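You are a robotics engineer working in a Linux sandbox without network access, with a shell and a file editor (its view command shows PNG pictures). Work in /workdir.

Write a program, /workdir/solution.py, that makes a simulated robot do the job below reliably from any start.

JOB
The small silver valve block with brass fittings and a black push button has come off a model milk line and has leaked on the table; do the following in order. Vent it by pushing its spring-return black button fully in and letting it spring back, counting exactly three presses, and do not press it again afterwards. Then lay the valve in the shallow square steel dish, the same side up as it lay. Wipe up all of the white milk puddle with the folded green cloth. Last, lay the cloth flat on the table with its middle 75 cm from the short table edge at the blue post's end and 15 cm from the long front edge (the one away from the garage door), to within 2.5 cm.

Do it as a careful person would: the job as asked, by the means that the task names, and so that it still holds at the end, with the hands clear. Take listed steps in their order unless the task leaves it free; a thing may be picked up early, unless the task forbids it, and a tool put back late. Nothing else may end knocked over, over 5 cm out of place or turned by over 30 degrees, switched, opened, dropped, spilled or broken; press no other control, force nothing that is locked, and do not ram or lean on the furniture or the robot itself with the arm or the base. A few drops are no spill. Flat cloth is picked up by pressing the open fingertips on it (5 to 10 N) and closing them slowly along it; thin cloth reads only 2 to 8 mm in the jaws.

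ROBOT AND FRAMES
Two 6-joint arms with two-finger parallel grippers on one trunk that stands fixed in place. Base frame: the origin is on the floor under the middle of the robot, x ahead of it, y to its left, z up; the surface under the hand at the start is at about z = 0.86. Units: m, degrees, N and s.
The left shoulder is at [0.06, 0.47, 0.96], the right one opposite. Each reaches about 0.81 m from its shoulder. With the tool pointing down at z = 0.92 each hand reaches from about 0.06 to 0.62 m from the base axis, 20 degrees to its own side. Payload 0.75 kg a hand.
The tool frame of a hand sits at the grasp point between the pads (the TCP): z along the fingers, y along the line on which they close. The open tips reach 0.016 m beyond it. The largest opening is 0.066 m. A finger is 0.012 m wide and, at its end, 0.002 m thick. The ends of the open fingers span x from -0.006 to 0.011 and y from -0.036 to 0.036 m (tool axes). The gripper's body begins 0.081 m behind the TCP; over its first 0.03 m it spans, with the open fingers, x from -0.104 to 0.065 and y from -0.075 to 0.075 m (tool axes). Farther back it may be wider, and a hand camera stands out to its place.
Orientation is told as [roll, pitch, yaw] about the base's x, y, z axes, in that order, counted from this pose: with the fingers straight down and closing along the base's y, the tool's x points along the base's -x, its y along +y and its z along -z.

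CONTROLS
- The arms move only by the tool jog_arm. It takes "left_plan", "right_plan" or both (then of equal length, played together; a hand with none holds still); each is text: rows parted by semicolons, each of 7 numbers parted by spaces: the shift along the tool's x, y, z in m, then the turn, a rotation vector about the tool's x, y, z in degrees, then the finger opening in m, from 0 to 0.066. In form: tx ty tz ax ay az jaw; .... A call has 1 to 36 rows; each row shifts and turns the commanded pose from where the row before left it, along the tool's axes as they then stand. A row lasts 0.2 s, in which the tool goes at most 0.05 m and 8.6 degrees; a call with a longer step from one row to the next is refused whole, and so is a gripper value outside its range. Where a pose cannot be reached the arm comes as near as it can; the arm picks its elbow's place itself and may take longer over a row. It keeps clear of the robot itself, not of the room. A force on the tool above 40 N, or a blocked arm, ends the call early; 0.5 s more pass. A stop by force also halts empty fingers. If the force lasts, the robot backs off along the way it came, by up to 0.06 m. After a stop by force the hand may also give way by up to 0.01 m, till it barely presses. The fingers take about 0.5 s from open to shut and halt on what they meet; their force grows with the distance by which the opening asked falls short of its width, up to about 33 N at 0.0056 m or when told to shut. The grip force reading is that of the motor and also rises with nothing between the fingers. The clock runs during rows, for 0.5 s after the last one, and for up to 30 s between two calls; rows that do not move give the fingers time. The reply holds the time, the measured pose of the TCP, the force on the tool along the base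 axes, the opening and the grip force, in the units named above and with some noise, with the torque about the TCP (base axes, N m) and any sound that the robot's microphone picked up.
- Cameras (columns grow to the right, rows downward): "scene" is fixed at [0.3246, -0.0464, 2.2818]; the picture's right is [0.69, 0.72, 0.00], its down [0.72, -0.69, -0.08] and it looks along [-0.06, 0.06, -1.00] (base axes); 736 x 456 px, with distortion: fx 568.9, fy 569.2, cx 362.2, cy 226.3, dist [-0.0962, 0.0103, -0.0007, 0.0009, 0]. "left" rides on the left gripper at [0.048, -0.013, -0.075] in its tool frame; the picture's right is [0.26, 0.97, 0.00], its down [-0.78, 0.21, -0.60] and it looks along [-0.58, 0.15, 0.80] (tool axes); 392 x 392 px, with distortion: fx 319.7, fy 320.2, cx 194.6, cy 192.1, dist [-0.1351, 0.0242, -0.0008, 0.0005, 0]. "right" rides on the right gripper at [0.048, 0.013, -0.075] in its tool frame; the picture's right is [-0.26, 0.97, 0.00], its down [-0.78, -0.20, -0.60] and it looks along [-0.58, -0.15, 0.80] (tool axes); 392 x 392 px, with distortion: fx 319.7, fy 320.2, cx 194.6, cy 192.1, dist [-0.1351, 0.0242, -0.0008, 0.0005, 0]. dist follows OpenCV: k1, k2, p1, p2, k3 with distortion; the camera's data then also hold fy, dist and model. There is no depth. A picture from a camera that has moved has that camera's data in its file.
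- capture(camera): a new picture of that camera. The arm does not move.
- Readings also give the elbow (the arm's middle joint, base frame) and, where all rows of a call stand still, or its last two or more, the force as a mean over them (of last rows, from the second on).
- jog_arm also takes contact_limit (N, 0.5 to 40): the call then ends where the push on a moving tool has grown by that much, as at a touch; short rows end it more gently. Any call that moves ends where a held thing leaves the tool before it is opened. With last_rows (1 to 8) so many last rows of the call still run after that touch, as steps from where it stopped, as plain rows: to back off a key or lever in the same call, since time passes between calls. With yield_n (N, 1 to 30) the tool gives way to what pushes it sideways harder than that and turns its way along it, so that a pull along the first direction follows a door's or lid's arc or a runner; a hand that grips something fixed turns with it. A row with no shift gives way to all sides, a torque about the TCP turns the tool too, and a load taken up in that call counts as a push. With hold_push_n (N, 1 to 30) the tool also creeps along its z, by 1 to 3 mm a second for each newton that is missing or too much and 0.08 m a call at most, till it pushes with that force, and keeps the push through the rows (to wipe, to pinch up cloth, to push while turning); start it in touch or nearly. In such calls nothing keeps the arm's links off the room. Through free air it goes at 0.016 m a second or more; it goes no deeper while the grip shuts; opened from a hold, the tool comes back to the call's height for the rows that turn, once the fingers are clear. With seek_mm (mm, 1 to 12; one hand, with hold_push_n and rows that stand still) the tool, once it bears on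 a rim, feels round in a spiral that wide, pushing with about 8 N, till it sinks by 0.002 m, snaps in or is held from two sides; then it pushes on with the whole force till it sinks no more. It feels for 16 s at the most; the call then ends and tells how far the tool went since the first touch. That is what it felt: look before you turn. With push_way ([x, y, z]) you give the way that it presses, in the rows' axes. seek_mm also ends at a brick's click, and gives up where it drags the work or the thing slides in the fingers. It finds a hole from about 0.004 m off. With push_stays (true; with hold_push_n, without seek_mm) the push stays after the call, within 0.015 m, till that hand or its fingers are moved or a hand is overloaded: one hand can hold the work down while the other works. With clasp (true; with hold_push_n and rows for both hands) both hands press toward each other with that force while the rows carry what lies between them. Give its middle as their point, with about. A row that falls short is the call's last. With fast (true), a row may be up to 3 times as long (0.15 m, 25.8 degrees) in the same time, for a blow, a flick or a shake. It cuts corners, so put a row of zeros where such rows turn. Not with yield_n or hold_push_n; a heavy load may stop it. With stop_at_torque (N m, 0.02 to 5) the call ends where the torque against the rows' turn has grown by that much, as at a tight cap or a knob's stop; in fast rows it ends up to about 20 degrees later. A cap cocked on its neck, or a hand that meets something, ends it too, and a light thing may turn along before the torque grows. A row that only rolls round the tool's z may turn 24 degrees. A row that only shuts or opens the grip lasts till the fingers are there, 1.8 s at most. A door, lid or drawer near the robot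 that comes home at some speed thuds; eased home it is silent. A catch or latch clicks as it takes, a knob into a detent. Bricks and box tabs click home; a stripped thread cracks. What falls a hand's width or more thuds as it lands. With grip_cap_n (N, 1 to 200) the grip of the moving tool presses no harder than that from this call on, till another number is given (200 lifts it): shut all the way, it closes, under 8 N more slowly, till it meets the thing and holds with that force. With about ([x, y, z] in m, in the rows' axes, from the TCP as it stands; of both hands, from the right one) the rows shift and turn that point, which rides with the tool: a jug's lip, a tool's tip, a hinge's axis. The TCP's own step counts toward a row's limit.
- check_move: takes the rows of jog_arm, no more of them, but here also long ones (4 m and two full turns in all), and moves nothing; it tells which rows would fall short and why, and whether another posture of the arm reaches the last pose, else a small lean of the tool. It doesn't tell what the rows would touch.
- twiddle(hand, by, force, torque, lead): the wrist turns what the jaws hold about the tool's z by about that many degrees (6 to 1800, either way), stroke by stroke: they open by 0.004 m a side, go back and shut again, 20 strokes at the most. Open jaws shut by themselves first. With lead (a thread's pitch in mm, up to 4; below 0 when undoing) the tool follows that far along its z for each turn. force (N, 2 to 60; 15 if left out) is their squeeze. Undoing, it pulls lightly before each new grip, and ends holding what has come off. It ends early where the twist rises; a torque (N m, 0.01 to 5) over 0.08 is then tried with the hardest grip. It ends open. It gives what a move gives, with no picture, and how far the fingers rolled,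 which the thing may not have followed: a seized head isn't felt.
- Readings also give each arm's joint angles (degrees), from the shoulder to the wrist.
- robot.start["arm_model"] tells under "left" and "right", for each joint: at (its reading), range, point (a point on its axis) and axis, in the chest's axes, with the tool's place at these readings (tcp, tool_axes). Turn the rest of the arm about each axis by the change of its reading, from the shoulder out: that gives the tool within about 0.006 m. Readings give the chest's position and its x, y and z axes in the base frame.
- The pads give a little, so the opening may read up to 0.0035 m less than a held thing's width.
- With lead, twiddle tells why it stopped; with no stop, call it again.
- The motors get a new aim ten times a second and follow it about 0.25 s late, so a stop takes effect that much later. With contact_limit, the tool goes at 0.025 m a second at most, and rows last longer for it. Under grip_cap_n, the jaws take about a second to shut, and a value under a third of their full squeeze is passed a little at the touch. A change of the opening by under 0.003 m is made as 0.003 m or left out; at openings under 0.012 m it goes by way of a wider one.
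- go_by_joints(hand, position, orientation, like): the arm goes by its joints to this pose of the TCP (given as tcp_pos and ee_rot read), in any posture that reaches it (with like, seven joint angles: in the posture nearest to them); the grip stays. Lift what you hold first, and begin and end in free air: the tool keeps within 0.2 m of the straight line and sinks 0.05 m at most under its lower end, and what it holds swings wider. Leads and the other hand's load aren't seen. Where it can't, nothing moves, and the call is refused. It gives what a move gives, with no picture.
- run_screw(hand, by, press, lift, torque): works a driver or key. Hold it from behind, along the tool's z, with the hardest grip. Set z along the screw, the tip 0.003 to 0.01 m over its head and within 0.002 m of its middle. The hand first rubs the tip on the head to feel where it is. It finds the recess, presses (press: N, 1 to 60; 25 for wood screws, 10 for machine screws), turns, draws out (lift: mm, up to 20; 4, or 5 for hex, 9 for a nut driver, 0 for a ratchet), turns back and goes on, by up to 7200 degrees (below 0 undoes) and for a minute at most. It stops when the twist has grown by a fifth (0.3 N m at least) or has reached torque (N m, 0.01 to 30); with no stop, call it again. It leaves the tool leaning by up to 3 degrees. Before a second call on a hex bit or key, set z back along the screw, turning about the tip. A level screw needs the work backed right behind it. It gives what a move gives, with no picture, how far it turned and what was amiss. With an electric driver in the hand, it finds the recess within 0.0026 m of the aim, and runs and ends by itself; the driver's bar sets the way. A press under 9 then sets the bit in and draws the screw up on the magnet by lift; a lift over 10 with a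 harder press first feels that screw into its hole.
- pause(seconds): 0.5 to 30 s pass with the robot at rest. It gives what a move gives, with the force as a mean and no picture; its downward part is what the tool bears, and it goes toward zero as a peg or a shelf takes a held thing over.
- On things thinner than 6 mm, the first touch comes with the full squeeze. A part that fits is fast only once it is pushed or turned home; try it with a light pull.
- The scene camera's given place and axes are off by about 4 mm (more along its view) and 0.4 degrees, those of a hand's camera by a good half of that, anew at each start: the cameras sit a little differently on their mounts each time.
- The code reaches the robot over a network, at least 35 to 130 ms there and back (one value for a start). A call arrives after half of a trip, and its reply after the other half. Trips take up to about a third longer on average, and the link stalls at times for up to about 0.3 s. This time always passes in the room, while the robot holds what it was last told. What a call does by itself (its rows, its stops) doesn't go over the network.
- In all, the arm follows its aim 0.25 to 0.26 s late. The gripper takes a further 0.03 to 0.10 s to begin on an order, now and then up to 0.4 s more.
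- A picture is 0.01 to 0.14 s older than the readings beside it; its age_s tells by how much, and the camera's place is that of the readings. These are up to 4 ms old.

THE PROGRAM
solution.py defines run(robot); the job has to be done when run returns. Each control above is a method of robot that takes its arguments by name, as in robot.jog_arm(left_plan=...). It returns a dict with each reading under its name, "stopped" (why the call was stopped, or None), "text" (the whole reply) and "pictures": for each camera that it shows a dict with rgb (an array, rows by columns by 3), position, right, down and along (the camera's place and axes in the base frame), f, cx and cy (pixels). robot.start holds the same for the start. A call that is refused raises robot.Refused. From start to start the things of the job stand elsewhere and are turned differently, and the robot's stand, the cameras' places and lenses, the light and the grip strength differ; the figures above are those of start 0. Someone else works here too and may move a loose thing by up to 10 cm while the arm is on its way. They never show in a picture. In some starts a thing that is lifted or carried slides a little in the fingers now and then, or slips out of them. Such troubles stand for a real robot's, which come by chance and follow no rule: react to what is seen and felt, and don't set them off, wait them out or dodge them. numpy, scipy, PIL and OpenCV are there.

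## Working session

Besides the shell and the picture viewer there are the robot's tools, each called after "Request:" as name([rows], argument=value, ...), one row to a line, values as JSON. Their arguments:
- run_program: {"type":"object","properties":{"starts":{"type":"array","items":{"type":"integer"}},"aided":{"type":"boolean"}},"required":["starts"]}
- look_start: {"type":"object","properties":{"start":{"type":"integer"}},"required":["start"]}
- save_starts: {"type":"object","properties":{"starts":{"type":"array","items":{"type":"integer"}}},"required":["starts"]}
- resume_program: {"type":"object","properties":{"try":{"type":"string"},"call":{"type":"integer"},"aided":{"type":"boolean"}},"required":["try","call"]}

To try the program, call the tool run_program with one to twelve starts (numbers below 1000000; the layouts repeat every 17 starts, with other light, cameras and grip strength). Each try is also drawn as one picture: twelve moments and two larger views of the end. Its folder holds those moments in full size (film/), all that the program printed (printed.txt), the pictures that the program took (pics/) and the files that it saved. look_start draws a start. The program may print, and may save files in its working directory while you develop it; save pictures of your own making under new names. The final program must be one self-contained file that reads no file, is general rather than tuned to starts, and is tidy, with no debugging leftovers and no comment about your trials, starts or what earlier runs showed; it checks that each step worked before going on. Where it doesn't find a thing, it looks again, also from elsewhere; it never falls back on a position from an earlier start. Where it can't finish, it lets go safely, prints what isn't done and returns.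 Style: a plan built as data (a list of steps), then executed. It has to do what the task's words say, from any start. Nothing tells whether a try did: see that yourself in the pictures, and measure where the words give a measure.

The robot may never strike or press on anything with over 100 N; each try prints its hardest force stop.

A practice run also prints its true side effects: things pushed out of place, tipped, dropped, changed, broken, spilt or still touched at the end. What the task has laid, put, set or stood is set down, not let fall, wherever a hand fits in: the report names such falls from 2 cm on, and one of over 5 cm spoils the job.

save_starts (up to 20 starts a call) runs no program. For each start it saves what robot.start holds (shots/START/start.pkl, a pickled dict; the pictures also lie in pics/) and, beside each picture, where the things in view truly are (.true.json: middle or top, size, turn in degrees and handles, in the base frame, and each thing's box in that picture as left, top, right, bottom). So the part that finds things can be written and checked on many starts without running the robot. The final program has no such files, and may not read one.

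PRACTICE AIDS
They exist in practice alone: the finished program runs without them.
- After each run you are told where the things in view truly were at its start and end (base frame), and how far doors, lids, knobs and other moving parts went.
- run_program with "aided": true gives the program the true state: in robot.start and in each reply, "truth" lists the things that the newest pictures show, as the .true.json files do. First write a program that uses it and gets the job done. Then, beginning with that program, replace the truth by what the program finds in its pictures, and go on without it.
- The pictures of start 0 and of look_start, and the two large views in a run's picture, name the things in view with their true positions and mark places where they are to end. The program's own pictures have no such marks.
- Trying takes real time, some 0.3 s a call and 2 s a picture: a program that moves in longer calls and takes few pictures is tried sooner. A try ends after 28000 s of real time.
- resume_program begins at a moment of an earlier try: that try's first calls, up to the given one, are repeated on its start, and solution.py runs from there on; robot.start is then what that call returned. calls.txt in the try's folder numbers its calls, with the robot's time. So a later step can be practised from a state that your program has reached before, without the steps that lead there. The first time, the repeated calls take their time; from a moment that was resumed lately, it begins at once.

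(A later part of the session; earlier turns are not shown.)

```bash
cd /workdir && cat src/a_base.py && cat mk.sh && cat dev/sum.sh
```

```text
"""Vent the valve, lay it in the dish, wipe up the milk and lay the cloth in its place."""
from collections import namedtuple

import cv2
import numpy as np
from scipy import ndimage, optimize
from scipy.spatial.transform import Rotation

TABLE_Z = 0.86
OPEN = 0.066
DOWN = np.diag([-1.0, 1.0, -1.0])
UP = np.array([0.0, 0.0, 1.0])


class Trouble(Exception):
    """A step cannot be finished."""


def turn(vector):
    return Rotation.from_rotvec(vector, degrees=True).as_matrix()


def turn_of(matrix):
    return Rotation.from_matrix(matrix).as_rotvec(degrees=True)


def spin(yaw):
    return turn([0.0, 0.0, yaw])


def tool_axes(roll=0.0, pitch=0.0, yaw=0.0):
    return Rotation.from_euler("xyz", [roll, pitch, yaw], degrees=True).as_matrix() @ DOWN


def bearing(vector):
    return np.degrees(np.arctan2(vector[1], vector[0]))


def heading(axes):
    return bearing(axes[:, 0])


def wrap(angle, period=360.0):
    return (angle + period / 2) % period - period / 2


def at(xy, height):
    """The point that lies so high above a place on the table."""
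    return np.array([xy[0], xy[1], TABLE_Z + height])


def apart(one, other):
    """The distance between two places, seen from above."""
    return np.linalg.norm(np.asarray(one)[..., :2] - np.asarray(other)[..., :2], axis=-1)


def blur(image, sigma):
    return cv2.GaussianBlur(image.astype(np.float32), (0, 0), sigma)


def disc(radius):
    return cv2.getStructuringElement(cv2.MORPH_ELLIPSE, (2 * radius + 1, 2 * radius + 1))


# ---------------------------------------------------------------- cameras

class Grid:
    """A top view of a part of the table: rows run along x, columns along y."""

    def __init__(self, low, high, step):
        self.low, self.step = np.array(low[:2], float), step
        self.x, self.y = np.meshgrid(np.arange(low[0], high[0], step),
                                     np.arange(low[1], high[1], step), indexing="ij")

    @classmethod
    def around(cls, middle, reach, step):
        return cls(np.array(middle[:2]) - reach, np.array(middle[:2]) + reach, step)

    def place(self, cell):
        return self.low + np.asarray(cell) * self.step


class View:
    """A picture with its camera; `free` marks the pixels that the fingers do not hide."""

    def __init__(self, picture):
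        self.rgb = np.asarray(picture["rgb"], np.float32)[..., :3]
        self.eye = np.array(picture["position"], float)
        self.axes = np.column_stack([picture["right"], picture["down"], picture["along"]])
        self.focal = np.array([picture["f"], picture.get("fy", picture["f"])])
        self.centre = np.array([picture["cx"], picture["cy"]])
        self.dist = np.array(picture.get("dist", np.zeros(5)), float)
        self.free = np.ones(self.rgb.shape[:2], np.float32)

    def project(self, points):
        local = (points - self.eye) @ self.axes
        depth = np.maximum(local[..., 2], 1e-3)
        x, y = local[..., 0] / depth, local[..., 1] / depth
        k1, k2, p1, p2, k3 = self.dist
        r2 = np.minimum(x * x + y * y, 2.0)
        gain = 1 + r2 * (k1 + r2 * (k2 + r2 * k3))
        bent = [x * gain + 2 * p1 * x * y + p2 * (r2 + 2 * x * x),
                y * gain + 2 * p2 * x * y + p1 * (r2 + 2 * y * y)]
        return np.stack(bent, -1) * self.focal + self.centre

    def top_view(self, image, grid, height):
        """Lays an image of this camera out on a level plane; what is out of view is zero."""
        points = np.stack([grid.x, grid.y, np.full_like(grid.x, TABLE_Z + height)], -1)
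        pixels = np.clip(self.project(points), -9, 9999).astype(np.float32)
        return cv2.remap(image, pixels[..., 0], pixels[..., 1], cv2.INTER_LINEAR)

    def hide(self, points, margin):
        outline = cv2.convexHull(np.clip(self.project(points), -9999, 9999).astype(np.int32))
        cv2.fillConvexPoly(self.free, outline, 0.0)
        cv2.polylines(self.free, [outline], True, 0.0, 2 * margin + 1)

    def balanced(self):
        """The picture's colours as multiples of its usual, grey surfaces."""
        colour = blur(self.rgb, 0.6) + 8
        level = colour.mean(2)
        plain = (level > np.percentile(level, 45)) & (colour[..., 1] < 1.2 * colour[..., 0])
        if plain.sum() < 500:
            plain = level >= np.median(level)
        return colour / np.median(colour[plain], 0)


# ---------------------------------------------------------------- arms

class Arm:
    """One arm. It keeps count of the commanded pose, which the soft joints trail."""

    HAND_LENGTH, WRIST_RANGE = 0.2, 169
    TIP_CORNERS = np.array([[0.0085, -0.0337, 0.016], [0.0085, 0.0337, 0.016]])
    FINGER = [(0.016, (-0.001, 0.009), (0.001, 0.003)), (0.0, (-0.007, 0.013), (0.001, 0.008)),
              (-0.045, (-0.014, 0.027), (0.001, 0.03))]  # z, its x range, its y range from the pad

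    def __init__(self, robot, side):
        self.robot, self.side, self.clicks, self.parked = robot, side, 0, False
        self.note(robot.start)
        self.aim, self.aim_axes, self.jaw = self.position, self.axes, OPEN
        self.shoulder = np.add(robot.start["chest position"], robot.start["arm_model"][side]["point"][1])
        view = View(robot.start["pictures"][side])
        self.camera_place = self.axes.T @ (view.eye - self.position)
        self.camera_axes = turn(turn_of(self.axes.T @ view.axes))
        self.camera_error = np.zeros(3)
        self.brightest = np.zeros_like(view.free)

    def note(self, reply):
        self.reply = reply
        self.position = np.array(reply[f"{self.side}_tcp_pos"], float)
        self.axes = tool_axes(*reply[f"{self.side}_ee_rot"])
        self.force = np.array(reply[f"{self.side}_contact_force"], float)
        self.width = float(reply[f"{self.side}_gripper_width"])
        self.clicks += sum(line.count("click") for line in reply["text"].splitlines() if "heard" in line)

    def wrist(self, place, axes):
        """Where the wrist is, from the shoulder, with the tool in that pose."""
        return place - self.HAND_LENGTH * axes[:, 2] - self.shoulder

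    def wrist_angle(self, place, axes):
        """The last joint's angle, but for its sign, in that pose."""
        return wrap(heading(axes @ DOWN) - bearing(self.wrist(place, axes)))

    def pose_at(self, point, axes, offset=(0, 0, 0), span=0.585):
        """The pose that has a point at this offset from the TCP, leaned outward as far as the arm's span needs."""
        sideways = spin(bearing(point - self.shoulder)) @ [0, -1, 0]
        for lean in range(40):
            leaned = turn(lean * sideways) @ axes
            place = point - leaned @ offset
            if np.linalg.norm(self.wrist(place, leaned)) < span:
                break
        return place, leaned

    def rows_to(self, place, axes, step, twist=8.0):
        """Rows along a straight line that ease to a halt, turning the way round that the wrist allows."""
        yaw = wrap(heading(axes) - heading(self.aim_axes))
        by_wrist = self.wrist_angle(place, axes) - self.wrist_angle(self.aim, self.aim_axes)
        yaw += 360 * round((by_wrist - yaw) / 360)
        lean = turn_of((spin(yaw) @ self.aim_axes).T @ axes)
        shift = place - self.aim
        need = max(np.linalg.norm(shift) / step, (abs(yaw) + np.linalg.norm(lean)) / twist)
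        shares = np.array([0.5] + [1.0] * int(need) + [0.5, 0.25] if need > 0.5 else [1.0])
        shares /= shares.sum()
        poses = [spin(yaw * done) @ self.aim_axes @ turn(lean * done) for done in np.r_[0, shares.cumsum()]]
        self.aim, self.aim_axes = np.array(place, float), axes
        return [[*(a.T @ shift * share), *turn_of(a.T @ b), self.jaw]
                for a, b, share in zip(poses, poses[1:], shares)] + self.rest(1)

    def rest(self, rows):
        return [[0.0] * 6 + [self.jaw]] * rows

    def play(self, rows, push=None):
        """Runs rows, bearing down with a force if one is given; False if the arm did not follow them."""
        options = {"hold_push_n": push, "push_way": (-UP @ self.aim_axes).tolist()} if push else {}
        for first in range(0, len(rows), 36):
            plan = "; ".join(" ".join(f"{v:.6f}" for v in row) for row in rows[first:first + 36])
            self.note(self.robot.jog_arm(**{f"{self.side}_plan": plan}, **options))
            if self.reply["stopped"] or "out of reach" in self.reply["text"]:
                break
        else:
            if push:
                self.aim = np.r_[self.aim[:2], self.position[2]]
            if np.linalg.norm(self.aim - self.position) < 0.06:
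                return True
        self.aim, self.aim_axes = self.position, self.axes
        return False

    def move(self, place, axes, step=0.04, twist=8.0):
        return self.play(self.rows_to(place, axes, step, twist))

    def reach(self, place, axes, within, step=0.02, twist=8.0):
        """Comes down on a pose from just above it, correcting the aim till the readings are there."""
        for _ in range(10):
            off, skew = place - self.position, turn_of(axes @ self.axes.T)
            if np.abs(off * [1, 1, 0.6]).max() < within and np.abs(skew).max() < 1.0:
                return
            if off[2] < 0 and self.force[2] > 15:
                return
            if np.linalg.norm(off) > 0.015:
                off[2] += 0.004
            aim = place + np.clip(self.aim + off - place, -0.025, [0.025, 0.025, 0.04])
            if not self.move(aim, turn(skew) @ self.aim_axes, step, twist):
                return

    def touch_down(self, push):
        """Sinks till it bears on something with that force."""
        for _ in range(4):
            height = self.position[2]
            self.play(self.rest(8), push)
            if height - self.position[2] < 0.004:
                return

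    def lift(self, height):
        """Goes straight up till the TCP is at least so high above the table."""
        if self.position[2] < TABLE_Z + height:
            self.reach(*self.pose_at(at(self.position, height), self.axes), 0.006)

    def swing(self, angles):
        """Passes round the shoulder, well above the table, by these angles outward from straight ahead."""
        for angle in angles:
            axes = spin(angle * np.sign(self.shoulder[1]))
            if not any(self.move(at(self.shoulder + 0.27 * axes[:, 0], 0.24), axes @ DOWN, step)
                       for step in (0.04, 0.02)):
                raise Trouble(f"the {self.side} arm is blocked")

    def park(self):
        if not self.parked:
            self.lift(0.08)
            self.swing([0, 50, 100])
            self.parked = True

    def unpark(self):
        if self.parked:
            self.parked = False
            self.swing([50, 0])

    def grip(self, jaw, rows=1):
        """Brings the fingers to an opening over so many rows, and lets them come to rest."""
        openings = np.linspace(np.clip(self.width, 0, OPEN), jaw, rows + 1)[1:]
        self.jaw = jaw
        self.play([[0.0] * 6 + [opening] for opening in openings] + self.rest(2))
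        for _ in range(2):
            if self.reply["stopped"]:
                self.play(self.rest(3))

    def look(self):
        view = View(self.robot.capture(camera=self.side)["pictures"][self.side])
        self.axes = turn(turn_of(view.axes @ self.camera_axes.T))
        self.position = view.eye - self.axes @ self.camera_place
        if self.width > OPEN - 0.0005:
            self.sight_fingertips(view)
        view.eye = view.eye + self.axes @ self.camera_error
        for sign in (-1, 1):
            finger = [[x, sign * (self.width / 2 + y), z] for z, xs, ys in self.FINGER for x in xs for y in ys]
            view.hide(self.position + np.array(finger) @ self.axes.T, 5)
        return view

    def sight_fingertips(self, view):
        """Finds how the camera sits on its mount from the open fingertips, which are dark in every picture."""
        self.brightest = np.maximum(self.brightest, blur(view.rgb.mean(2), 0.7))

        def pixels(shift):
            return view.project(self.position + (self.TIP_CORNERS + shift) @ self.axes.T)

        seen = []
        for tip, outward in zip(pixels(0), pixels([[0.001, 0.0007, 0], [0.001, -0.0007, 0]]) - pixels(0)):
            x, y = tip.astype(int) - 22
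            patch = cv2.resize(self.brightest[y:y + 44, x:x + 44], None, fx=5, fy=5, interpolation=cv2.INTER_CUBIC)
            dark = np.argwhere(patch < np.percentile(patch, [4, 70]).mean())[:, ::-1]
            out = dark @ outward / np.linalg.norm(outward)
            seen.append((dark[out > out.max() - 2].mean(0) - 2) / 5 + [x, y])
        slopes = np.column_stack([(pixels(-0.001 * way) - pixels(0)).ravel() for way in np.eye(3)])
        miss = (np.array(seen) - pixels(0)).ravel()
        error = np.linalg.lstsq(slopes, miss, rcond=None)[0]
        if np.abs(slopes @ error - miss).max() < 2 and np.abs(miss).max() < 19:
            self.camera_error = error / 1000


cd /workdir; cat src/a_base.py src/b_valve.py src/c_find.py src/d_job.py "$@" > solution.py; python3 -c "import ast;ast.parse(open('solution.py').read())"
for d in "$@"; do echo "== $d"; grep -E "^(EDGE|PRESS|STOPPED|END|>> bring)|heard: [^c]|out of reach|False| milk|None spot" $d/log.txt | grep -v 'milk 0 ' | tr -s ' ' | cut -c1-135; done
```

```bash
cd /workdir && cat src/d_job.py
```

```text
# ---------------------------------------------------------------- the job
# A grasp is the place between the pads in the valve's frame (mm), the opening to come with, and the
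# tool's turns from the valve, best first. The valve is longer than the fingers open, so the button
# is pressed by a slanting squeeze against the root of the single fitting.

Grasp = namedtuple("Grasp", "spot opening yaws")
SQUEEZE = Grasp((40.5, 22.3, 8.0), OPEN, (-109, 71))
HOLD = Grasp((18.5, -28.0, 6.0), 0.052, (90, 84, 96, 78, 102))
PAD_X, HELD_WIDTH, CARRY_HEIGHT = 0.003, (0.024, 0.038), 0.024
PRESSES = 3
CLOTH_GOAL = np.array([0.15, 0.75])  # from the front edge, from the short edge
STRIP_DEPTH = 0.275                  # how far from the front edge the table is clear


class Job:
    def __init__(self, robot):
        self.robot = robot
        self.left, self.right = Arm(robot, "left"), Arm(robot, "right")
        self.front = self.short = self.valve = self.dish = self.cloth = self.puddle = None

    # ------------------------------------------------------------ looking

    def use(self, arm):
        (self.right if arm is self.left else self.left).park()
        arm.unpark()
        return arm

    def overview(self):
        self.left.park()
        self.right.park()
        return View(self.robot.capture(camera="scene")["pictures"]["scene"])

    def look_from_above(self, arm, target):
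        """A hand camera's picture from high up, with its free middle band along the table."""
        eye = at([min(target[0], 0.25), np.clip(target[1], *(arm.shoulder[1] + np.array([-0.3, 0.3])))], 0.43)
        along = (at(target, 0) - eye) / np.linalg.norm(at(target, 0) - eye)
        right = np.cross([-0.4, np.copysign(1, arm.shoulder[1] - eye[1]), 0], along)
        right /= np.linalg.norm(right)
        axes = np.column_stack([right, np.cross(along, right), along]) @ arm.camera_axes.T
        self.use(arm).lift(0.08)
        arm.reach(eye - axes @ arm.camera_place, axes, 0.01, step=0.04)
        return arm.look()

    def find(self, name, finder, view=None):
        """Looks with the scene camera, and failing that with the hands from several places."""
        found = finder(view or self.overview())
        for arm, y in ((self.left, 0.35), (self.left, 0.1), (self.right, -0.1), (self.right, -0.35)):
            if found is None:
                found = finder(self.look_from_above(arm, [0.33, y]))
        if found is None:
            raise Trouble(f"the {name} was not found")
        return found

    def from_edges(self, places):
        """How far places are from the front edge and from the short edge."""
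        return np.stack([edge.offset - places[..., :2] @ edge.outward for edge in (self.front, self.short)], -1)

    def on_table(self, distances):
        """The place that is so far from the front edge and from the short edge."""
        return np.linalg.solve([self.front.outward, self.short.outward],
                               np.subtract([self.front.offset, self.short.offset], distances))

    def milk_in(self, view, grid):
        """The patches of milk on the clear strip of the table, largest first."""
        return [patch for patch in find_milk(view, grid)
                if 0.02 < self.front.offset - patch.mean(0) @ self.front.outward < STRIP_DEPTH
                and apart(patch.mean(0), self.dish.origin) > 0.09]

    def survey(self):
        def front_edge(view):
            edge = find_edge(view, Grid([0.08, -0.6], [0.4, 0.6], 0.002), 180, 8)
            return edge if edge.length > 0.15 else None

        def puddle(view):
            patches = self.milk_in(view, Grid.around(self.valve.middle, 0.35, 0.002))
            return patches[0] if patches and len(patches[0]) > 400 else None

        scene = self.overview()
        self.front = self.find("table's front edge", front_edge, scene)
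        self.valve = self.find("valve", lambda view: spot_valve(view, WORK_AREA), scene)
        self.dish = self.find("dish", lambda view: spot_dish(view, WORK_AREA), scene)
        self.puddle = self.find("puddle", puddle, scene)
        self.short = find_edge(scene, Grid([0.15, self.dish.origin[1] + 0.09], [0.65, 0.95], 0.002),
                               bearing(self.front.outward) % 360 - 90, 1)
        if self.short.length < 0.06:
            self.short = self.short_edge_from_dish()

    def short_edge_from_dish(self):
        """Where the scene camera misses the short edge, a hand camera measures it from the dish."""
        outward = spin(-90)[:2, :2] @ self.front.outward
        for beyond in (0.15, 0.19, 0.11):
            view = self.look_from_above(self.left, self.dish.origin[:2] + beyond * outward)
            dish = sight_dish(view, self.dish.origin)
            if dish:
                grid = Grid(dish.origin[:2] + [-0.2, 0.09], dish.origin[:2] + [0.2, 0.6], 0.002)
                edge = find_edge(view, grid, bearing(outward), 9)
                if edge.length > 0.06:
                    gap = edge.offset - dish.origin[:2] @ edge.outward
                    return Edge(edge.length, outward, self.dish.origin[:2] @ outward + gap)
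        raise Trouble("the table's short edge was not found")

    # ------------------------------------------------------------ the valve

    def sight_valve(self, view):
        """Brings the valve's pose up to date from a hand camera's picture; False if it doesn't show."""
        valve = fit_valve(view, Valve(self.valve.origin, self.valve.axes))
        if valve is None:
            guess = spot_valve(view, Grid.around(self.valve.middle, 0.18, 0.002))
            valve = guess and fit_valve(view, guess)
        self.valve = valve or self.valve
        return valve is not None

    def view_valve(self, yaw):
        """Takes a close picture of the valve from above, searching for it if it has been moved."""
        for again in range(4):
            arm = self.use(self.left)
            arm.lift(0.07)
            arm.grip(OPEN)
            arm.reach(*arm.pose_at(self.valve.middle, tool_axes(yaw=yaw + 40 * again), (-0.04, 0, 0.11)), 0.006, 0.04)
            view = arm.look()
            if self.sight_valve(view):
                return view
            self.valve = self.find("valve", lambda picture: spot_valve(picture, WORK_AREA))
        raise Trouble("the hand camera does not show the valve")

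    def grasp_pose(self, grasp, yaw, height=0.0):
        return self.left.pose_at(self.valve.point(grasp.spot), self.valve.axes @ spin(yaw) @ DOWN, (PAD_X, 0, height))

    def grasp_yaw(self, grasp):
        return min(grasp.yaws, key=lambda yaw: max(Arm.WRIST_RANGE,
                                                   abs(self.left.wrist_angle(*self.grasp_pose(grasp, yaw)))))

    def line_up(self, grasp, yaw, height, within):
        """Moves and looks till the fingers are there; False if the valve isn't where it was."""
        arm = self.left
        for tries in range(5):
            arm.reach(*self.grasp_pose(grasp, yaw, height), within)
            before = self.valve
            if not self.sight_valve(arm.look()) or apart(before.point(VALVE_POINTS),
                                                         self.valve.point(VALVE_POINTS)).max() > 0.02:
                return False
            place, axes = self.grasp_pose(grasp, yaw, height)
            miss = np.abs((place - arm.position) @ axes * [1, 1, 0.5]).max() / within
            if max(miss, abs(turn_of(axes @ arm.axes.T)[2]) / 1.5) < 1.2 + 0.2 * tries:
                return True
        return False

    def close_in(self, grasp):
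        """Brings the open fingers round the valve."""
        for _ in range(5):
            self.view_valve(heading(self.valve.axes) + self.grasp_yaw(grasp))
            yaw = self.grasp_yaw(grasp)
            lean = np.degrees(np.arccos(min(1.0, -self.grasp_pose(grasp, yaw)[1][:, 2] @ self.valve.axes[:, 2])))
            if grasp is SQUEEZE and lean > 5.5:
                self.bring_valve_nearer()
            elif self.line_up(grasp, yaw, 0.03, 0.002):
                self.left.grip(grasp.opening)
                if self.line_up(grasp, yaw, 0.0, 0.001 if grasp is SQUEEZE else 0.002):
                    return
        raise Trouble("the fingers could not be brought round the valve")

    def press_button(self):
        """One squeeze and release; gives how often the button went in."""
        arm = self.left
        self.close_in(SQUEEZE)
        clicks, free = arm.clicks, self.valve.stroke
        arm.grip(0.042, 8)
        seen_in = self.sight_valve(arm.look()) and self.valve.stroke > free + 2.5 and 0.046 < arm.width < 0.053
        arm.grip(OPEN)
        self.sight_valve(arm.look())
        return max(arm.clicks - clicks, int(seen_in))

    def vent(self):
        presses = 0
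        for _ in range(3 * PRESSES):
            presses += self.press_button()
            if presses >= PRESSES:
                return
        raise Trouble(f"the button went in only {presses} times")

    def holding(self):
        return HELD_WIDTH[0] < self.left.width < HELD_WIDTH[1]

    def carry(self, place, axes, within=0.003):
        """Moves the held valve's middle there, turned so; False if it has slipped out."""
        arm = self.left
        offset, lie = arm.axes.T @ (self.valve.middle - arm.position), arm.axes.T @ self.valve.axes
        arm.reach(*arm.pose_at(place, axes @ lie.T, offset), within, step=0.012, twist=5.0)
        axes = arm.axes @ lie
        self.valve = Valve(arm.position + arm.axes @ offset - axes @ VALVE_MIDDLE / 1000, axes)
        return self.holding()

    def pick_up_valve(self):
        self.close_in(HOLD)
        self.left.grip(0.0, 8)
        self.sight_valve(self.left.look())
        return self.holding() and self.carry(self.valve.middle + CARRY_HEIGHT * UP, self.valve.axes)

    def let_go(self):
        """Sets down what the left hand holds, and opens it."""
        if self.left.jaw < HELD_WIDTH[0]:
            if self.left.width > 0.005:
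                self.left.touch_down(2)
            self.left.grip(min(OPEN, max(self.left.width, 0.02) + 0.014), 5)
        self.left.lift(0.07)
        self.left.grip(OPEN)

    def easiest_turn(self, place, yaws):
        """Of these headings for the held valve at a place, the one that turns the wrist least."""
        arm = self.left
        now = arm.wrist_angle(arm.position, arm.axes)

        def effort(yaw):
            change = spin(yaw - heading(self.valve.axes))
            angle = arm.wrist_angle(place + change @ (arm.position - self.valve.middle), change @ arm.axes)
            return abs(angle - now) + 10 * max(0, abs(angle) - 130)

        return min(yaws, key=effort)

    def bring_valve_nearer(self):
        """Moves the valve to the nearest free place at which the tool can stand upright over it."""
        places = WORK_AREA.place(np.argwhere(WORK_AREA.x > 0)[::7])
        depth = self.from_edges(places)[:, 0]
        crowded = np.max([0.07 - depth, depth - STRIP_DEPTH + 0.07, apart(places, self.left.shoulder) - 0.5,
                          0.16 - apart(places, self.dish.origin), 0.12 - apart(places, self.puddle.mean(0))], 0)
        place = places[np.argmin(apart(places, self.valve.middle) + 20 * np.maximum(crowded, 0))]
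        if self.pick_up_valve():
            place = at(place, AXIS_HEIGHT + CARRY_HEIGHT)
            self.carry(place, spin(self.easiest_turn(place, range(0, 360, 10))))
        self.let_go()

    def carry_over_dish(self):
        """Brings the held valve over the dish's middle, along a diagonal; False if no dish shows there."""
        over = (AXIS_HEIGHT + CARRY_HEIGHT) * UP
        for _ in range(4):
            place = self.dish.origin + self.dish.axes @ over
            yaw = self.easiest_turn(place, heading(self.dish.axes) + np.arange(45, 360, 90))
            if not self.carry(place, self.dish.axes @ spin(yaw - heading(self.dish.axes))):
                return False
            view = self.left.look()
            self.sight_valve(view)
            view.hide(self.valve.point(VALVE_POINTS), 4)
            dish = fit_dish(view, self.dish)
            if dish is None:
                return False
            self.dish = dish
            if apart(self.valve.middle, dish.origin + dish.axes @ over) < 0.005:
                break
        return True

    def valve_is_in_dish(self):
        view = self.view_valve(heading(self.left.axes @ DOWN))
        view.hide(self.valve.point(VALVE_POINTS), 4)
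        dish = sight_dish(view, self.valve.middle)
        if dish is None:
            self.dish = self.find("dish", lambda picture: spot_dish(picture, WORK_AREA))
            self.valve = self.find("valve", lambda picture: spot_valve(picture, WORK_AREA))
        self.dish = dish or self.dish
        return np.abs((self.valve.point(VALVE_POINTS) - self.dish.origin) @ self.dish.axes)[:, :2].max() < DISH_ROOM

    def lay_valve_in_dish(self):
        wary = True
        for _ in range(7):
            if self.pick_up_valve():
                home = self.valve
                if not self.carry_over_dish() and self.holding() and wary:
                    self.carry(home.middle, home.axes)
                    wary = False
            self.let_go()
            if self.valve_is_in_dish():
                return
        raise Trouble("the valve does not lie in the dish")

    # ------------------------------------------------------------ the cloth

    def bear_on_cloth(self, farthest):
        """Presses the open fingertips on the cloth's middle; gives the tool's axes that square the cloth up."""
        for _ in range(4):
            arm = self.use(self.right)
            upright = tool_axes(yaw=bearing(farthest - arm.shoulder[:2]))
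            squared = arm.pose_at(at(farthest, CLOTH_TOP), upright, (PAD_X, 0, 0.016), span=0.56)[1]
            axes = spin(wrap(self.cloth.yaw - bearing(self.front.outward), 90)) @ squared
            touching = at(self.cloth.middle, CLOTH_TOP) - axes @ (PAD_X, 0, 0.016)
            arm.move(*arm.pose_at(touching + 0.07 * UP, axes))
            arm.reach(touching + 0.02 * UP, axes, 0.003)
            if shows_cloth(arm.look(), self.cloth):
                arm.touch_down(WIPE_PUSH)
                return spin(heading(squared) - heading(axes)) @ arm.aim_axes
            self.cloth = self.find("cloth", find_cloth)
        raise Trouble("the hand camera does not show the cloth")

    def slide_cloth(self, path):
        """Slides the cloth, square to the table, through places given from its edges; gives a new overview."""
        arm = self.right
        places = [self.on_table(distances) for distances in path]
        axes = self.bear_on_cloth(max(places + [self.cloth.middle], key=lambda place: apart(place, arm.shoulder)))
        offset = arm.axes.T @ (at(self.cloth.middle, CLOTH_TOP) - arm.position)
        for place in places + places[-1:]:
            shift = (at(place, 0) - axes @ offset - arm.position) * [1, 1, 0]
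            if not arm.play(arm.rows_to(arm.aim + shift, axes, step=0.006, twist=3.0), WIPE_PUSH):
                break
        arm.move(np.r_[arm.position[:2], arm.aim[2]], arm.aim_axes)
        view = self.overview()
        self.cloth = self.find("cloth", find_cloth, view)
        return view

    def strokes_over(self, milk):
        """A path that passes the cloth over the milk twice, well beyond it, and draws it off again."""
        spread = self.from_edges(milk)
        (near, first), (far, _) = spread.min(0), spread.max(0)
        lane = np.clip((near + far) / 2, CLOTH_HALF, STRIP_DEPTH - CLOTH_HALF - 0.012)
        start = self.from_edges(self.puddle)[:, 1].max() + 0.04 + CLOTH_HALF
        end = max(first - 0.045, self.from_edges(self.dish.origin)[1] + 0.105) + CLOTH_HALF
        return [(lane, start), (lane, end), (lane, end + 0.09), (lane, end), (lane, start)]

    def wipe(self):
        self.cloth = self.find("cloth", find_cloth)
        milk = self.puddle
        self.slide_cloth([(CLOTH_GOAL[0], self.strokes_over(milk)[0][1])])
        for _ in range(4):
            view = self.slide_cloth(self.strokes_over(milk))
            patches = [patch for patch in self.milk_in(view, Grid.around(self.puddle.mean(0), 0.2, 0.002))
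                       if apart(patch.mean(0), self.puddle).min() < 0.07]
            if not patches:
                return
            milk = np.vstack(patches)
        raise Trouble("some milk is left")

    def lay_cloth(self):
        extra = np.zeros(2)
        for _ in range(6):
            self.slide_cloth([CLOTH_GOAL + extra])
            miss = CLOTH_GOAL - self.from_edges(self.cloth.middle)
            if np.linalg.norm(miss) < 0.007:
                return
            extra = np.clip(miss / 2, -0.006, 0.006)
        if np.linalg.norm(miss) > 0.02:
            raise Trouble(f"the cloth lies {100 * np.linalg.norm(miss):.1f} cm from its place")


WIPE_PUSH = 7

PLAN = [
    ("look over the table", Job.survey),
    ("press the button three times", Job.vent),
    ("lay the valve in the dish", Job.lay_valve_in_dish),
    ("wipe up the milk", Job.wipe),
    ("lay the cloth in its place", Job.lay_cloth),
]


def run(robot):
    job = Job(robot)
    for number, (name, step) in enumerate(PLAN):
        try:
            step(job)
        except (Trouble, robot.Refused) as trouble:
            print(f"Stopped: {trouble}. Not done: {'; '.join(name for name, _ in PLAN[number:])}.")
            job.let_go()
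            job.right.lift(0.1)
            return
        print(f"Done: {name}.")
```

```bash
cd /workdir && cat src/b_valve.py src/c_find.py
```

```text
# ---------------------------------------------------------------- seeing the valve
# The valve's frame: x along the button's axis from the block's back to the button,
# y toward the single fitting, z up. Its shape is given in millimetres.

AXIS_HEIGHT = 0.016
FITTINGS = [(8.6, -10.2, -39.3), (28.4, -10.2, -39.3), (21.0, 19.5, 49.7)]  # x, root y, tip y
FITTING_Z = -3.0
SCREWS = [(19.9, -5.5), (6.7, 15.1), (31.7, 15.1)]
BRASS, BLOCK, BARE, NUTS, BLACK = (1, 0), (0.38, 0), (0, 0), (0.3, 0.3), (0, 1)  # warmth, darkness


def lathe(axis, middle, profile):
    """Points on a body of revolution, from (place along the axis, radius) pairs."""
    angles = np.linspace(0, 2 * np.pi, 16, endpoint=False)
    rings = [np.insert(radius * np.c_[np.cos(angles), np.sin(angles)], axis, along, 1)
             for along, radius in profile]
    return np.vstack(rings) + middle


def valve_parts():
    """Convex parts, each as (points, the x and y range that orders its drawing, look)."""
    cell = (0, 37, -10, 19)
    parts = [(np.array([[x, y, z] for x in (0, 36.5) for y in (-10.2, 19.5) for z in (-15, 6)]), cell, BLOCK)]
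    parts += [(lathe(2, [x, y, 0], [(6, 3.5), (7.2, 3.2)]), cell, BARE) for x, y in SCREWS]
    for x, root, tip in FITTINGS:
        way = np.sign(tip)
        for profile in ([(root, 6.8), (root + 6 * way, 6.8)],
                        [(root + 6 * way, 3.8), (root + 10 * way, 3.8)],
                        [(root + 10 * way, 5.6), (tip - 4 * way, 5.2), (tip, 3.6)]):
            parts.append((lathe(1, [x, 0, FITTING_Z], profile), (0, 37, *sorted((root, tip))), BRASS))
    parts.append((lathe(0, 0, [(38, 11.5), (48, 11.5), (52, 7)]), (37, 53, -15, 15), NUTS))
    parts.append((lathe(0, 0, [(52, 5.5), (58, 5.5)]), (53, 57, -15, 15), BLACK))
    head = [(56.6, 13.5), (58.1, 14.5), (62.6, 14.5), (64.1, 13.5), (66.9, 7), (67.6, 1)]
    return parts + [(lathe(0, 0, head), (57, 68, -15, 15), BLACK)]


VALVE_PARTS = valve_parts()
VALVE_POINTS = np.vstack([part[0] for part in VALVE_PARTS])
VALVE_MIDDLE = np.array([22.0, -1.0, 0.0])


class Valve:
    """Where the valve lies, how far its button is in, and how well that suits the picture."""

    def __init__(self, origin, axes, stroke=0.0, match=0.0):
        self.origin, self.axes, self.stroke, self.match = origin, axes, stroke, match

    def point(self, millimetres):
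        return self.origin + np.asarray(millimetres) @ self.axes.T / 1000

    @property
    def middle(self):
        return self.point(VALVE_MIDDLE)

    def changed(self, by):
        """Shifted (mm), turned about its block (degrees) and pressed (mm) by seven numbers."""
        axes = self.axes @ turn(by[3:6])
        origin = self.origin + by[:3] / 1000 + (self.axes - axes) @ [0.03, 0, 0]
        return Valve(origin, axes, self.stroke + by[6])

    def drawn(self, view, corner, size, fine=3):
        image = np.zeros((size[1] * fine, size[0] * fine, 2), np.uint8)
        x, y, _ = self.axes.T @ (view.eye - self.origin) * 1000

        def distance(part):
            x0, x1, y0, y1 = part[1]
            return max(x0 - x, x - x1, 0), max(y0 - y, y - y1, 0)

        for points, _, look in sorted(VALVE_PARTS, key=distance, reverse=True):
            if look == BLACK:
                points = np.maximum(points - [self.stroke, 0, 0], [52, -99, -99])
            pixels = (view.project(self.point(points)) - corner + 0.5) * fine - 0.5
            outline = cv2.convexHull(np.round(np.clip(pixels, -9999, 9999) * 16).astype(np.int32))
            cv2.fillConvexPoly(image, outline, (255 * look[0], 255 * look[1]), cv2.LINE_8, 4)
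        return cv2.resize(image, tuple(size), interpolation=cv2.INTER_AREA).astype(np.float32) / 255


def warmth_and_darkness(view):
    colour = view.balanced()
    warm = np.clip(np.log(colour[..., 0] / colour[..., 2]) / 0.6, 0, 1)
    dark = np.clip((0.58 - colour.max(2)) / 0.22, 0, 1) * (warm < 0.8)
    return np.dstack([warm * (1 - dark), dark]).astype(np.float32)


def spot_valve(view, grid):
    """The place and turn at which three brass fittings and a black button show best, or None."""
    maps = view.top_view(warmth_and_darkness(view) * view.free[..., None], grid, AXIS_HEIGHT - 0.002)
    pad = int(0.075 / grid.step)
    maps = np.pad(blur(maps, 0.002 / grid.step), ((pad, pad), (pad, pad), (0, 0)))
    rows, columns = grid.x.shape
    best = Valve(None, None)
    for yaw in range(0, 360, 6):
        axes = spin(yaw)

        def probe(channel, spots):
            cells = np.round(np.array(spots) @ axes[:2, :2].T / 1000 / grid.step).astype(int) + pad
            return np.mean([maps[i:i + rows, j:j + columns, channel] for i, j in cells], 0)

        beside = probe(0, [(2, 38), (40, 38), (-10, -26), (46, -28), (-12, 5), (18, -52), (21, 62)])
        brass = [np.maximum(probe(0, [(x, y) for y in np.linspace(root, tip, 6)[1:-1]]) - beside, 0)
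                 for x, root, tip in FITTINGS]
        score = (np.prod(brass, 0) * probe(1, [(61, -7), (61, 0), (61, 7)])) ** 0.25
        if score.max() > best.match:
            place = grid.place(np.unravel_index(score.argmax(), score.shape))
            best = Valve(at(place, AXIS_HEIGHT), axes, match=float(score.max()))
    return best if best.match > 0.35 else None


def fit_valve(view, guess):
    """Refines a guess by matching the drawn valve to a hand camera's picture; None if it isn't there."""
    pixels = view.project(guess.point(VALVE_POINTS))
    corner = np.maximum(pixels.min(0).astype(int) - 40, 0)
    end = np.minimum(pixels.max(0).astype(int) + 40, view.free.shape[::-1])
    if (end - corner).min() < 50:
        return None
    window = np.s_[corner[1]:end[1], corner[0]:end[0]]
    seen, free = warmth_and_darkness(view)[window], view.free[window]
    per_mm = view.focal[0] / np.linalg.norm(guess.origin - view.eye) / 1000
    nudges = np.diag([0.4, 0.4, 0.7, 1.0, 1.0, 0.7, 0.5]) * max(1.0, 2 / per_mm)
    valve, moved = guess, np.zeros(7)

    def drawn(candidate):
        return candidate.drawn(view, corner, end - corner)

    button = drawn(guess)[..., 1] > 0.7
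    hidden = 300.0 * (free[button].sum() <= 0.5 * button.sum())  # then its pitch and stroke can't be told
    for width, stiffness in [(3.0, 3.0)] * 4 + [(1.5, 0.5)] * 4 + [(0.6, 0.1)] * 5:
        near = cv2.dilate((drawn(valve) > 0.1).astype(np.uint8), disc(int(per_mm * (1 + 3 * width))))
        weight = near * free[..., None]

        def soft(difference):
            return blur(difference * weight, max(1.0, width * per_mm))[::2, ::2].ravel()

        slopes = np.column_stack([soft(drawn(valve.changed(n)) - drawn(valve.changed(-n))) / (2 * n.sum())
                                  for n in nudges]).astype(float)
        prior = stiffness * np.diag([0.001, 0.001, 0.01, 0.1, 0.3 + hidden, 0.001, 0.5 + hidden])
        change = np.linalg.solve(slopes.T @ slopes + prior,
                                 slopes.T @ soft(seen - drawn(valve)) - prior @ moved)
        change = np.clip(change, -6, 6)
        valve, moved = valve.changed(change), moved + change
    wanted = (drawn(valve) > 0.7) * free[..., None]
    found = (seen > 0.7) * weight
    overlap = (wanted * found).sum((0, 1)) / (np.maximum(wanted, found).sum((0, 1)) + 30)
    valve.match = float(overlap[0])
    return valve if overlap[0] > 0.6 else None


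# ---------------------------------------------------------------- seeing the table, dish, cloth and milk

WORK_AREA = Grid([0.10, -0.62], [0.62, 0.66], 0.002)
DISH_RIM, DISH_ROOM = 0.012, 0.054
DISH_BORDERS = [(0.053, 0.003, 1), (0.059, 0.012, -1)]  # half width, height, the wall's side
CLOTH_HALF, CLOTH_TOP = 0.083, 0.018

Edge = namedtuple("Edge", "length outward offset")
Dish = namedtuple("Dish", "origin axes match")
Cloth = namedtuple("Cloth", "middle yaw share")


def find_edge(view, grid, facing, leeway):
    """The longest straight border of the smooth, bright table top that faces about this way."""
    blue = np.log(blur(view.top_view(view.rgb, grid, 0)[..., 2], 0.8) + 5)
    valid = cv2.erode(view.top_view(view.free, grid, 0), disc(5)) > 0.99

    def beside(image, cells):
        return ndimage.shift(image, np.round(-cells * spin(facing)[:2, 0]), order=0, mode="nearest")

    grain = beside(blur(np.abs(blue - blur(blue, 2.0)), 2.5), -12)
    bright = beside(blue, -4) > np.percentile(blue, 98) - 0.9
    step = beside(blue, -1) - beside(blue, 1)
    crest = (step >= beside(step, 1)) & (step > beside(step, -1))
    evidence = np.clip(step / 0.03 - 1, 0, 1) * np.clip(2 - grain / 0.006, 0, 1) * crest * bright * valid
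    spots, weights = grid.place(np.argwhere(evidence > 0)), evidence[evidence > 0] * grid.step
    edges = []
    for yaw in np.arange(facing - leeway, facing + leeway + 0.01, 0.2):
        outward = spin(yaw)[:2, 0]
        lengths, offsets = np.histogram(spots @ outward, 4000, (-2, 2), weights=weights)
        lengths = np.convolve(lengths, [0.4, 0.8, 0.95, 1, 0.95, 0.8, 0.4], "same")
        edges.append(Edge(lengths.max(), outward, offsets[lengths.argmax()] + 0.0005))
    return max(edges, key=lambda edge: edge.length)


def spot_dish(view, grid):
    """The place and turn at which a square rim of the dish's size shows best, or None."""
    level = np.log(view.top_view(view.rgb, grid, DISH_RIM - 0.004).mean(2) + 30)
    valid = cv2.erode(view.top_view(view.free, grid, DISH_RIM - 0.004), disc(2)) > 0.99
    bright = np.clip((level - np.percentile(level, 90) + 0.8) / 0.3, 0, 1) * valid + ~valid
    layers = np.dstack([level, valid, bright]).astype(np.float32)
    size = int(np.hypot(*level.shape))
    half, band, run, side = (round(length / grid.step) for length in (0.055, 0.014, 0.022, 0.09))
    best = Dish(None, None, 0.0)
    for yaw in range(0, 90, 3):
        axes = spin(yaw)[:2, :2]
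        corner = np.array(level.shape) / 2 - axes @ [size / 2, size / 2]
        turned = cv2.warpAffine(layers, np.c_[axes[::-1, ::-1], corner[::-1]], (size, size),
                                flags=cv2.INTER_LINEAR | cv2.WARP_INVERSE_MAP)
        seen = cv2.erode(turned[..., 1], disc(1)) > 0.99
        slopes = np.gradient(turned[..., 0]) * seen
        score = ndimage.uniform_filter(turned[..., 2], side)
        for axis in (0, 1):
            across = ndimage.uniform_filter1d(np.tanh(slopes[axis] / 0.05), run, 1 - axis)
            along = ndimage.uniform_filter1d(np.tanh(slopes[1 - axis] / 0.05), run, 1 - axis)
            lines = np.where(seen, np.abs(across) - np.abs(along) - 0.06, 0.1)
            lines = np.maximum(ndimage.uniform_filter(lines, np.roll([band, side], axis)), 0.003)
            score = score * (np.roll(lines, half, axis) * np.roll(lines, -half, axis)) ** 0.25
        if score.max() > best.match:
            place = grid.place(corner + axes @ np.unravel_index(score.argmax(), score.shape))
            best = Dish(at(place, 0), spin(yaw), float(score.max()))
    return best if best.match > 0.2 else None


def fit_dish(view, guess):
    """Refines a guess in a hand camera's picture, where the walls show darker than floor and rim.

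    Gives None unless two walls that meet are there.
    """
    sight = guess.origin - view.eye
    level = blur(np.log(view.rgb.mean(2) + 30), max(0.5, 0.001 * view.focal[0] / np.linalg.norm(sight)))
    layers = np.dstack([level, view.free])
    points = np.array([spin(yaw) @ [half + 0.0015 * sign * wall, along, height]
                       for sign in (-1, 1) for yaw in (0, 180, 90, 270) for half, height, wall in DISH_BORDERS
                       for along in np.linspace(-0.046, 0.046, 12)]) @ guess.axes.T
    shifts = np.array([[0.012, 0, 0], [0, 0.012, 0], 0.004 * sight / sight[2]])

    def contrasts(by):
        """Along the borders, for poses in columns: three shifts and three turns, in units of their spread."""
        turned = points @ turn(by[3:].T * [3, 3, 7]).transpose(0, 2, 1)
        pixels = view.project(turned + (guess.origin + by[:3].T @ shifts)[:, None]).astype(np.float32)
        light, wall = np.split(cv2.remap(layers, pixels, None, cv2.INTER_LINEAR), 2, 1)
        return np.tanh((light[..., 0] - wall[..., 0]) / 0.15), light[..., 1] * wall[..., 1] > 0.99

    def cost(by):
        contrast, seen = contrasts(by)
        return 0.006 * (by ** 2).sum(0) - np.where(seen, contrast, 0.3).mean(1)

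    best = optimize.differential_evolution(
        cost, [(-2.7, 2.7)] * 6, strategy="rand1bin", maxiter=150, popsize=40, mutation=0.5,
        recombination=0.9, seed=0, polish=False, vectorized=True, updating="deferred").x
    contrast, seen = np.reshape(contrasts(best[:, None]), (2, 2, -1))
    match = ((contrast * seen).sum(1) / (seen.sum(1) + 3)).min()
    return Dish(guess.origin + best[:3] @ shifts, turn(best[3:] * [3, 3, 7]) @ guess.axes, match) if match > 0.35 else None


def sight_dish(view, near):
    """The dish anywhere in a hand camera's picture, or None."""
    guess = spot_dish(view, Grid.around(near, 0.22, 0.002))
    return guess and fit_dish(view, guess)


def green_cells(view, grid, height):
    colour = view.top_view(view.balanced(), grid, height) + 1e-3
    return colour[..., 1] > 1.25 * np.maximum(colour[..., 0], colour[..., 2] / 1.1)


def find_cloth(view):
    """The cloth's middle and turn, with the share of it that shows; None if there is none."""
    labels, count = ndimage.label(ndimage.binary_opening(green_cells(view, WORK_AREA, CLOTH_TOP), disc(2)))
    if count == 0:
        return None
    cloth = labels == 1 + np.bincount(labels.ravel())[1:].argmax()
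    cells = np.argwhere(cloth)
    slope = np.gradient(blur(cloth, 2.0))
    slope = slope[0] + 1j * slope[1]
    yaw = np.angle(np.sum(slope ** 4), deg=True) / 4
    return Cloth(WORK_AREA.place(cells.mean(0)), yaw, len(cells) * (WORK_AREA.step / CLOTH_HALF / 2) ** 2)


def shows_cloth(view, cloth):
    """Whether a hand camera's picture has the cloth about where it was seen before."""
    grid = Grid.around(cloth.middle, 0.16, 0.004)
    cells = np.argwhere(view.top_view(view.free, grid, CLOTH_TOP) > 0.99)
    beyond = np.abs((grid.place(cells) - cloth.middle) @ spin(cloth.yaw)[:2, :2]).max(1) - CLOTH_HALF
    green = green_cells(view, grid, CLOTH_TOP)[tuple(cells.T)]
    wrong = np.where(green, beyond > 0.045, beyond < -0.025)
    return wrong.sum() < 0.08 * green.sum()


def find_milk(view, grid):
    """Patches that are both bluer and brighter than the table round them, as their places, largest first."""
    colour = np.log(blur(view.top_view(view.rgb, grid, 0), 1.0) + 8)
    level, blueness = colour.mean(2), colour[..., 2] - colour[..., 0]
    table = (view.top_view(view.free, grid, 0) > 0.99) & ~green_cells(view, grid, 0)
    table = ndimage.binary_erosion(table & (level > np.percentile(level, 75) - 0.55), disc(3), border_value=1)
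    milk = np.zeros_like(table)
    for _ in range(3):
        bare = table & ~ndimage.binary_dilation(milk, disc(2))
        share = blur(bare, 0.04 / grid.step) + 1e-6
        bluer, brighter = (image - blur(image * bare, 0.04 / grid.step) / share for image in (blueness, level))
        milk = ndimage.binary_opening(table & (bluer > 0.05) & (brighter > 0.06))
    labels, count = ndimage.label(milk)
    return sorted((grid.place(np.argwhere(labels == n + 1)) for n in range(count)), key=len, reverse=True)
```

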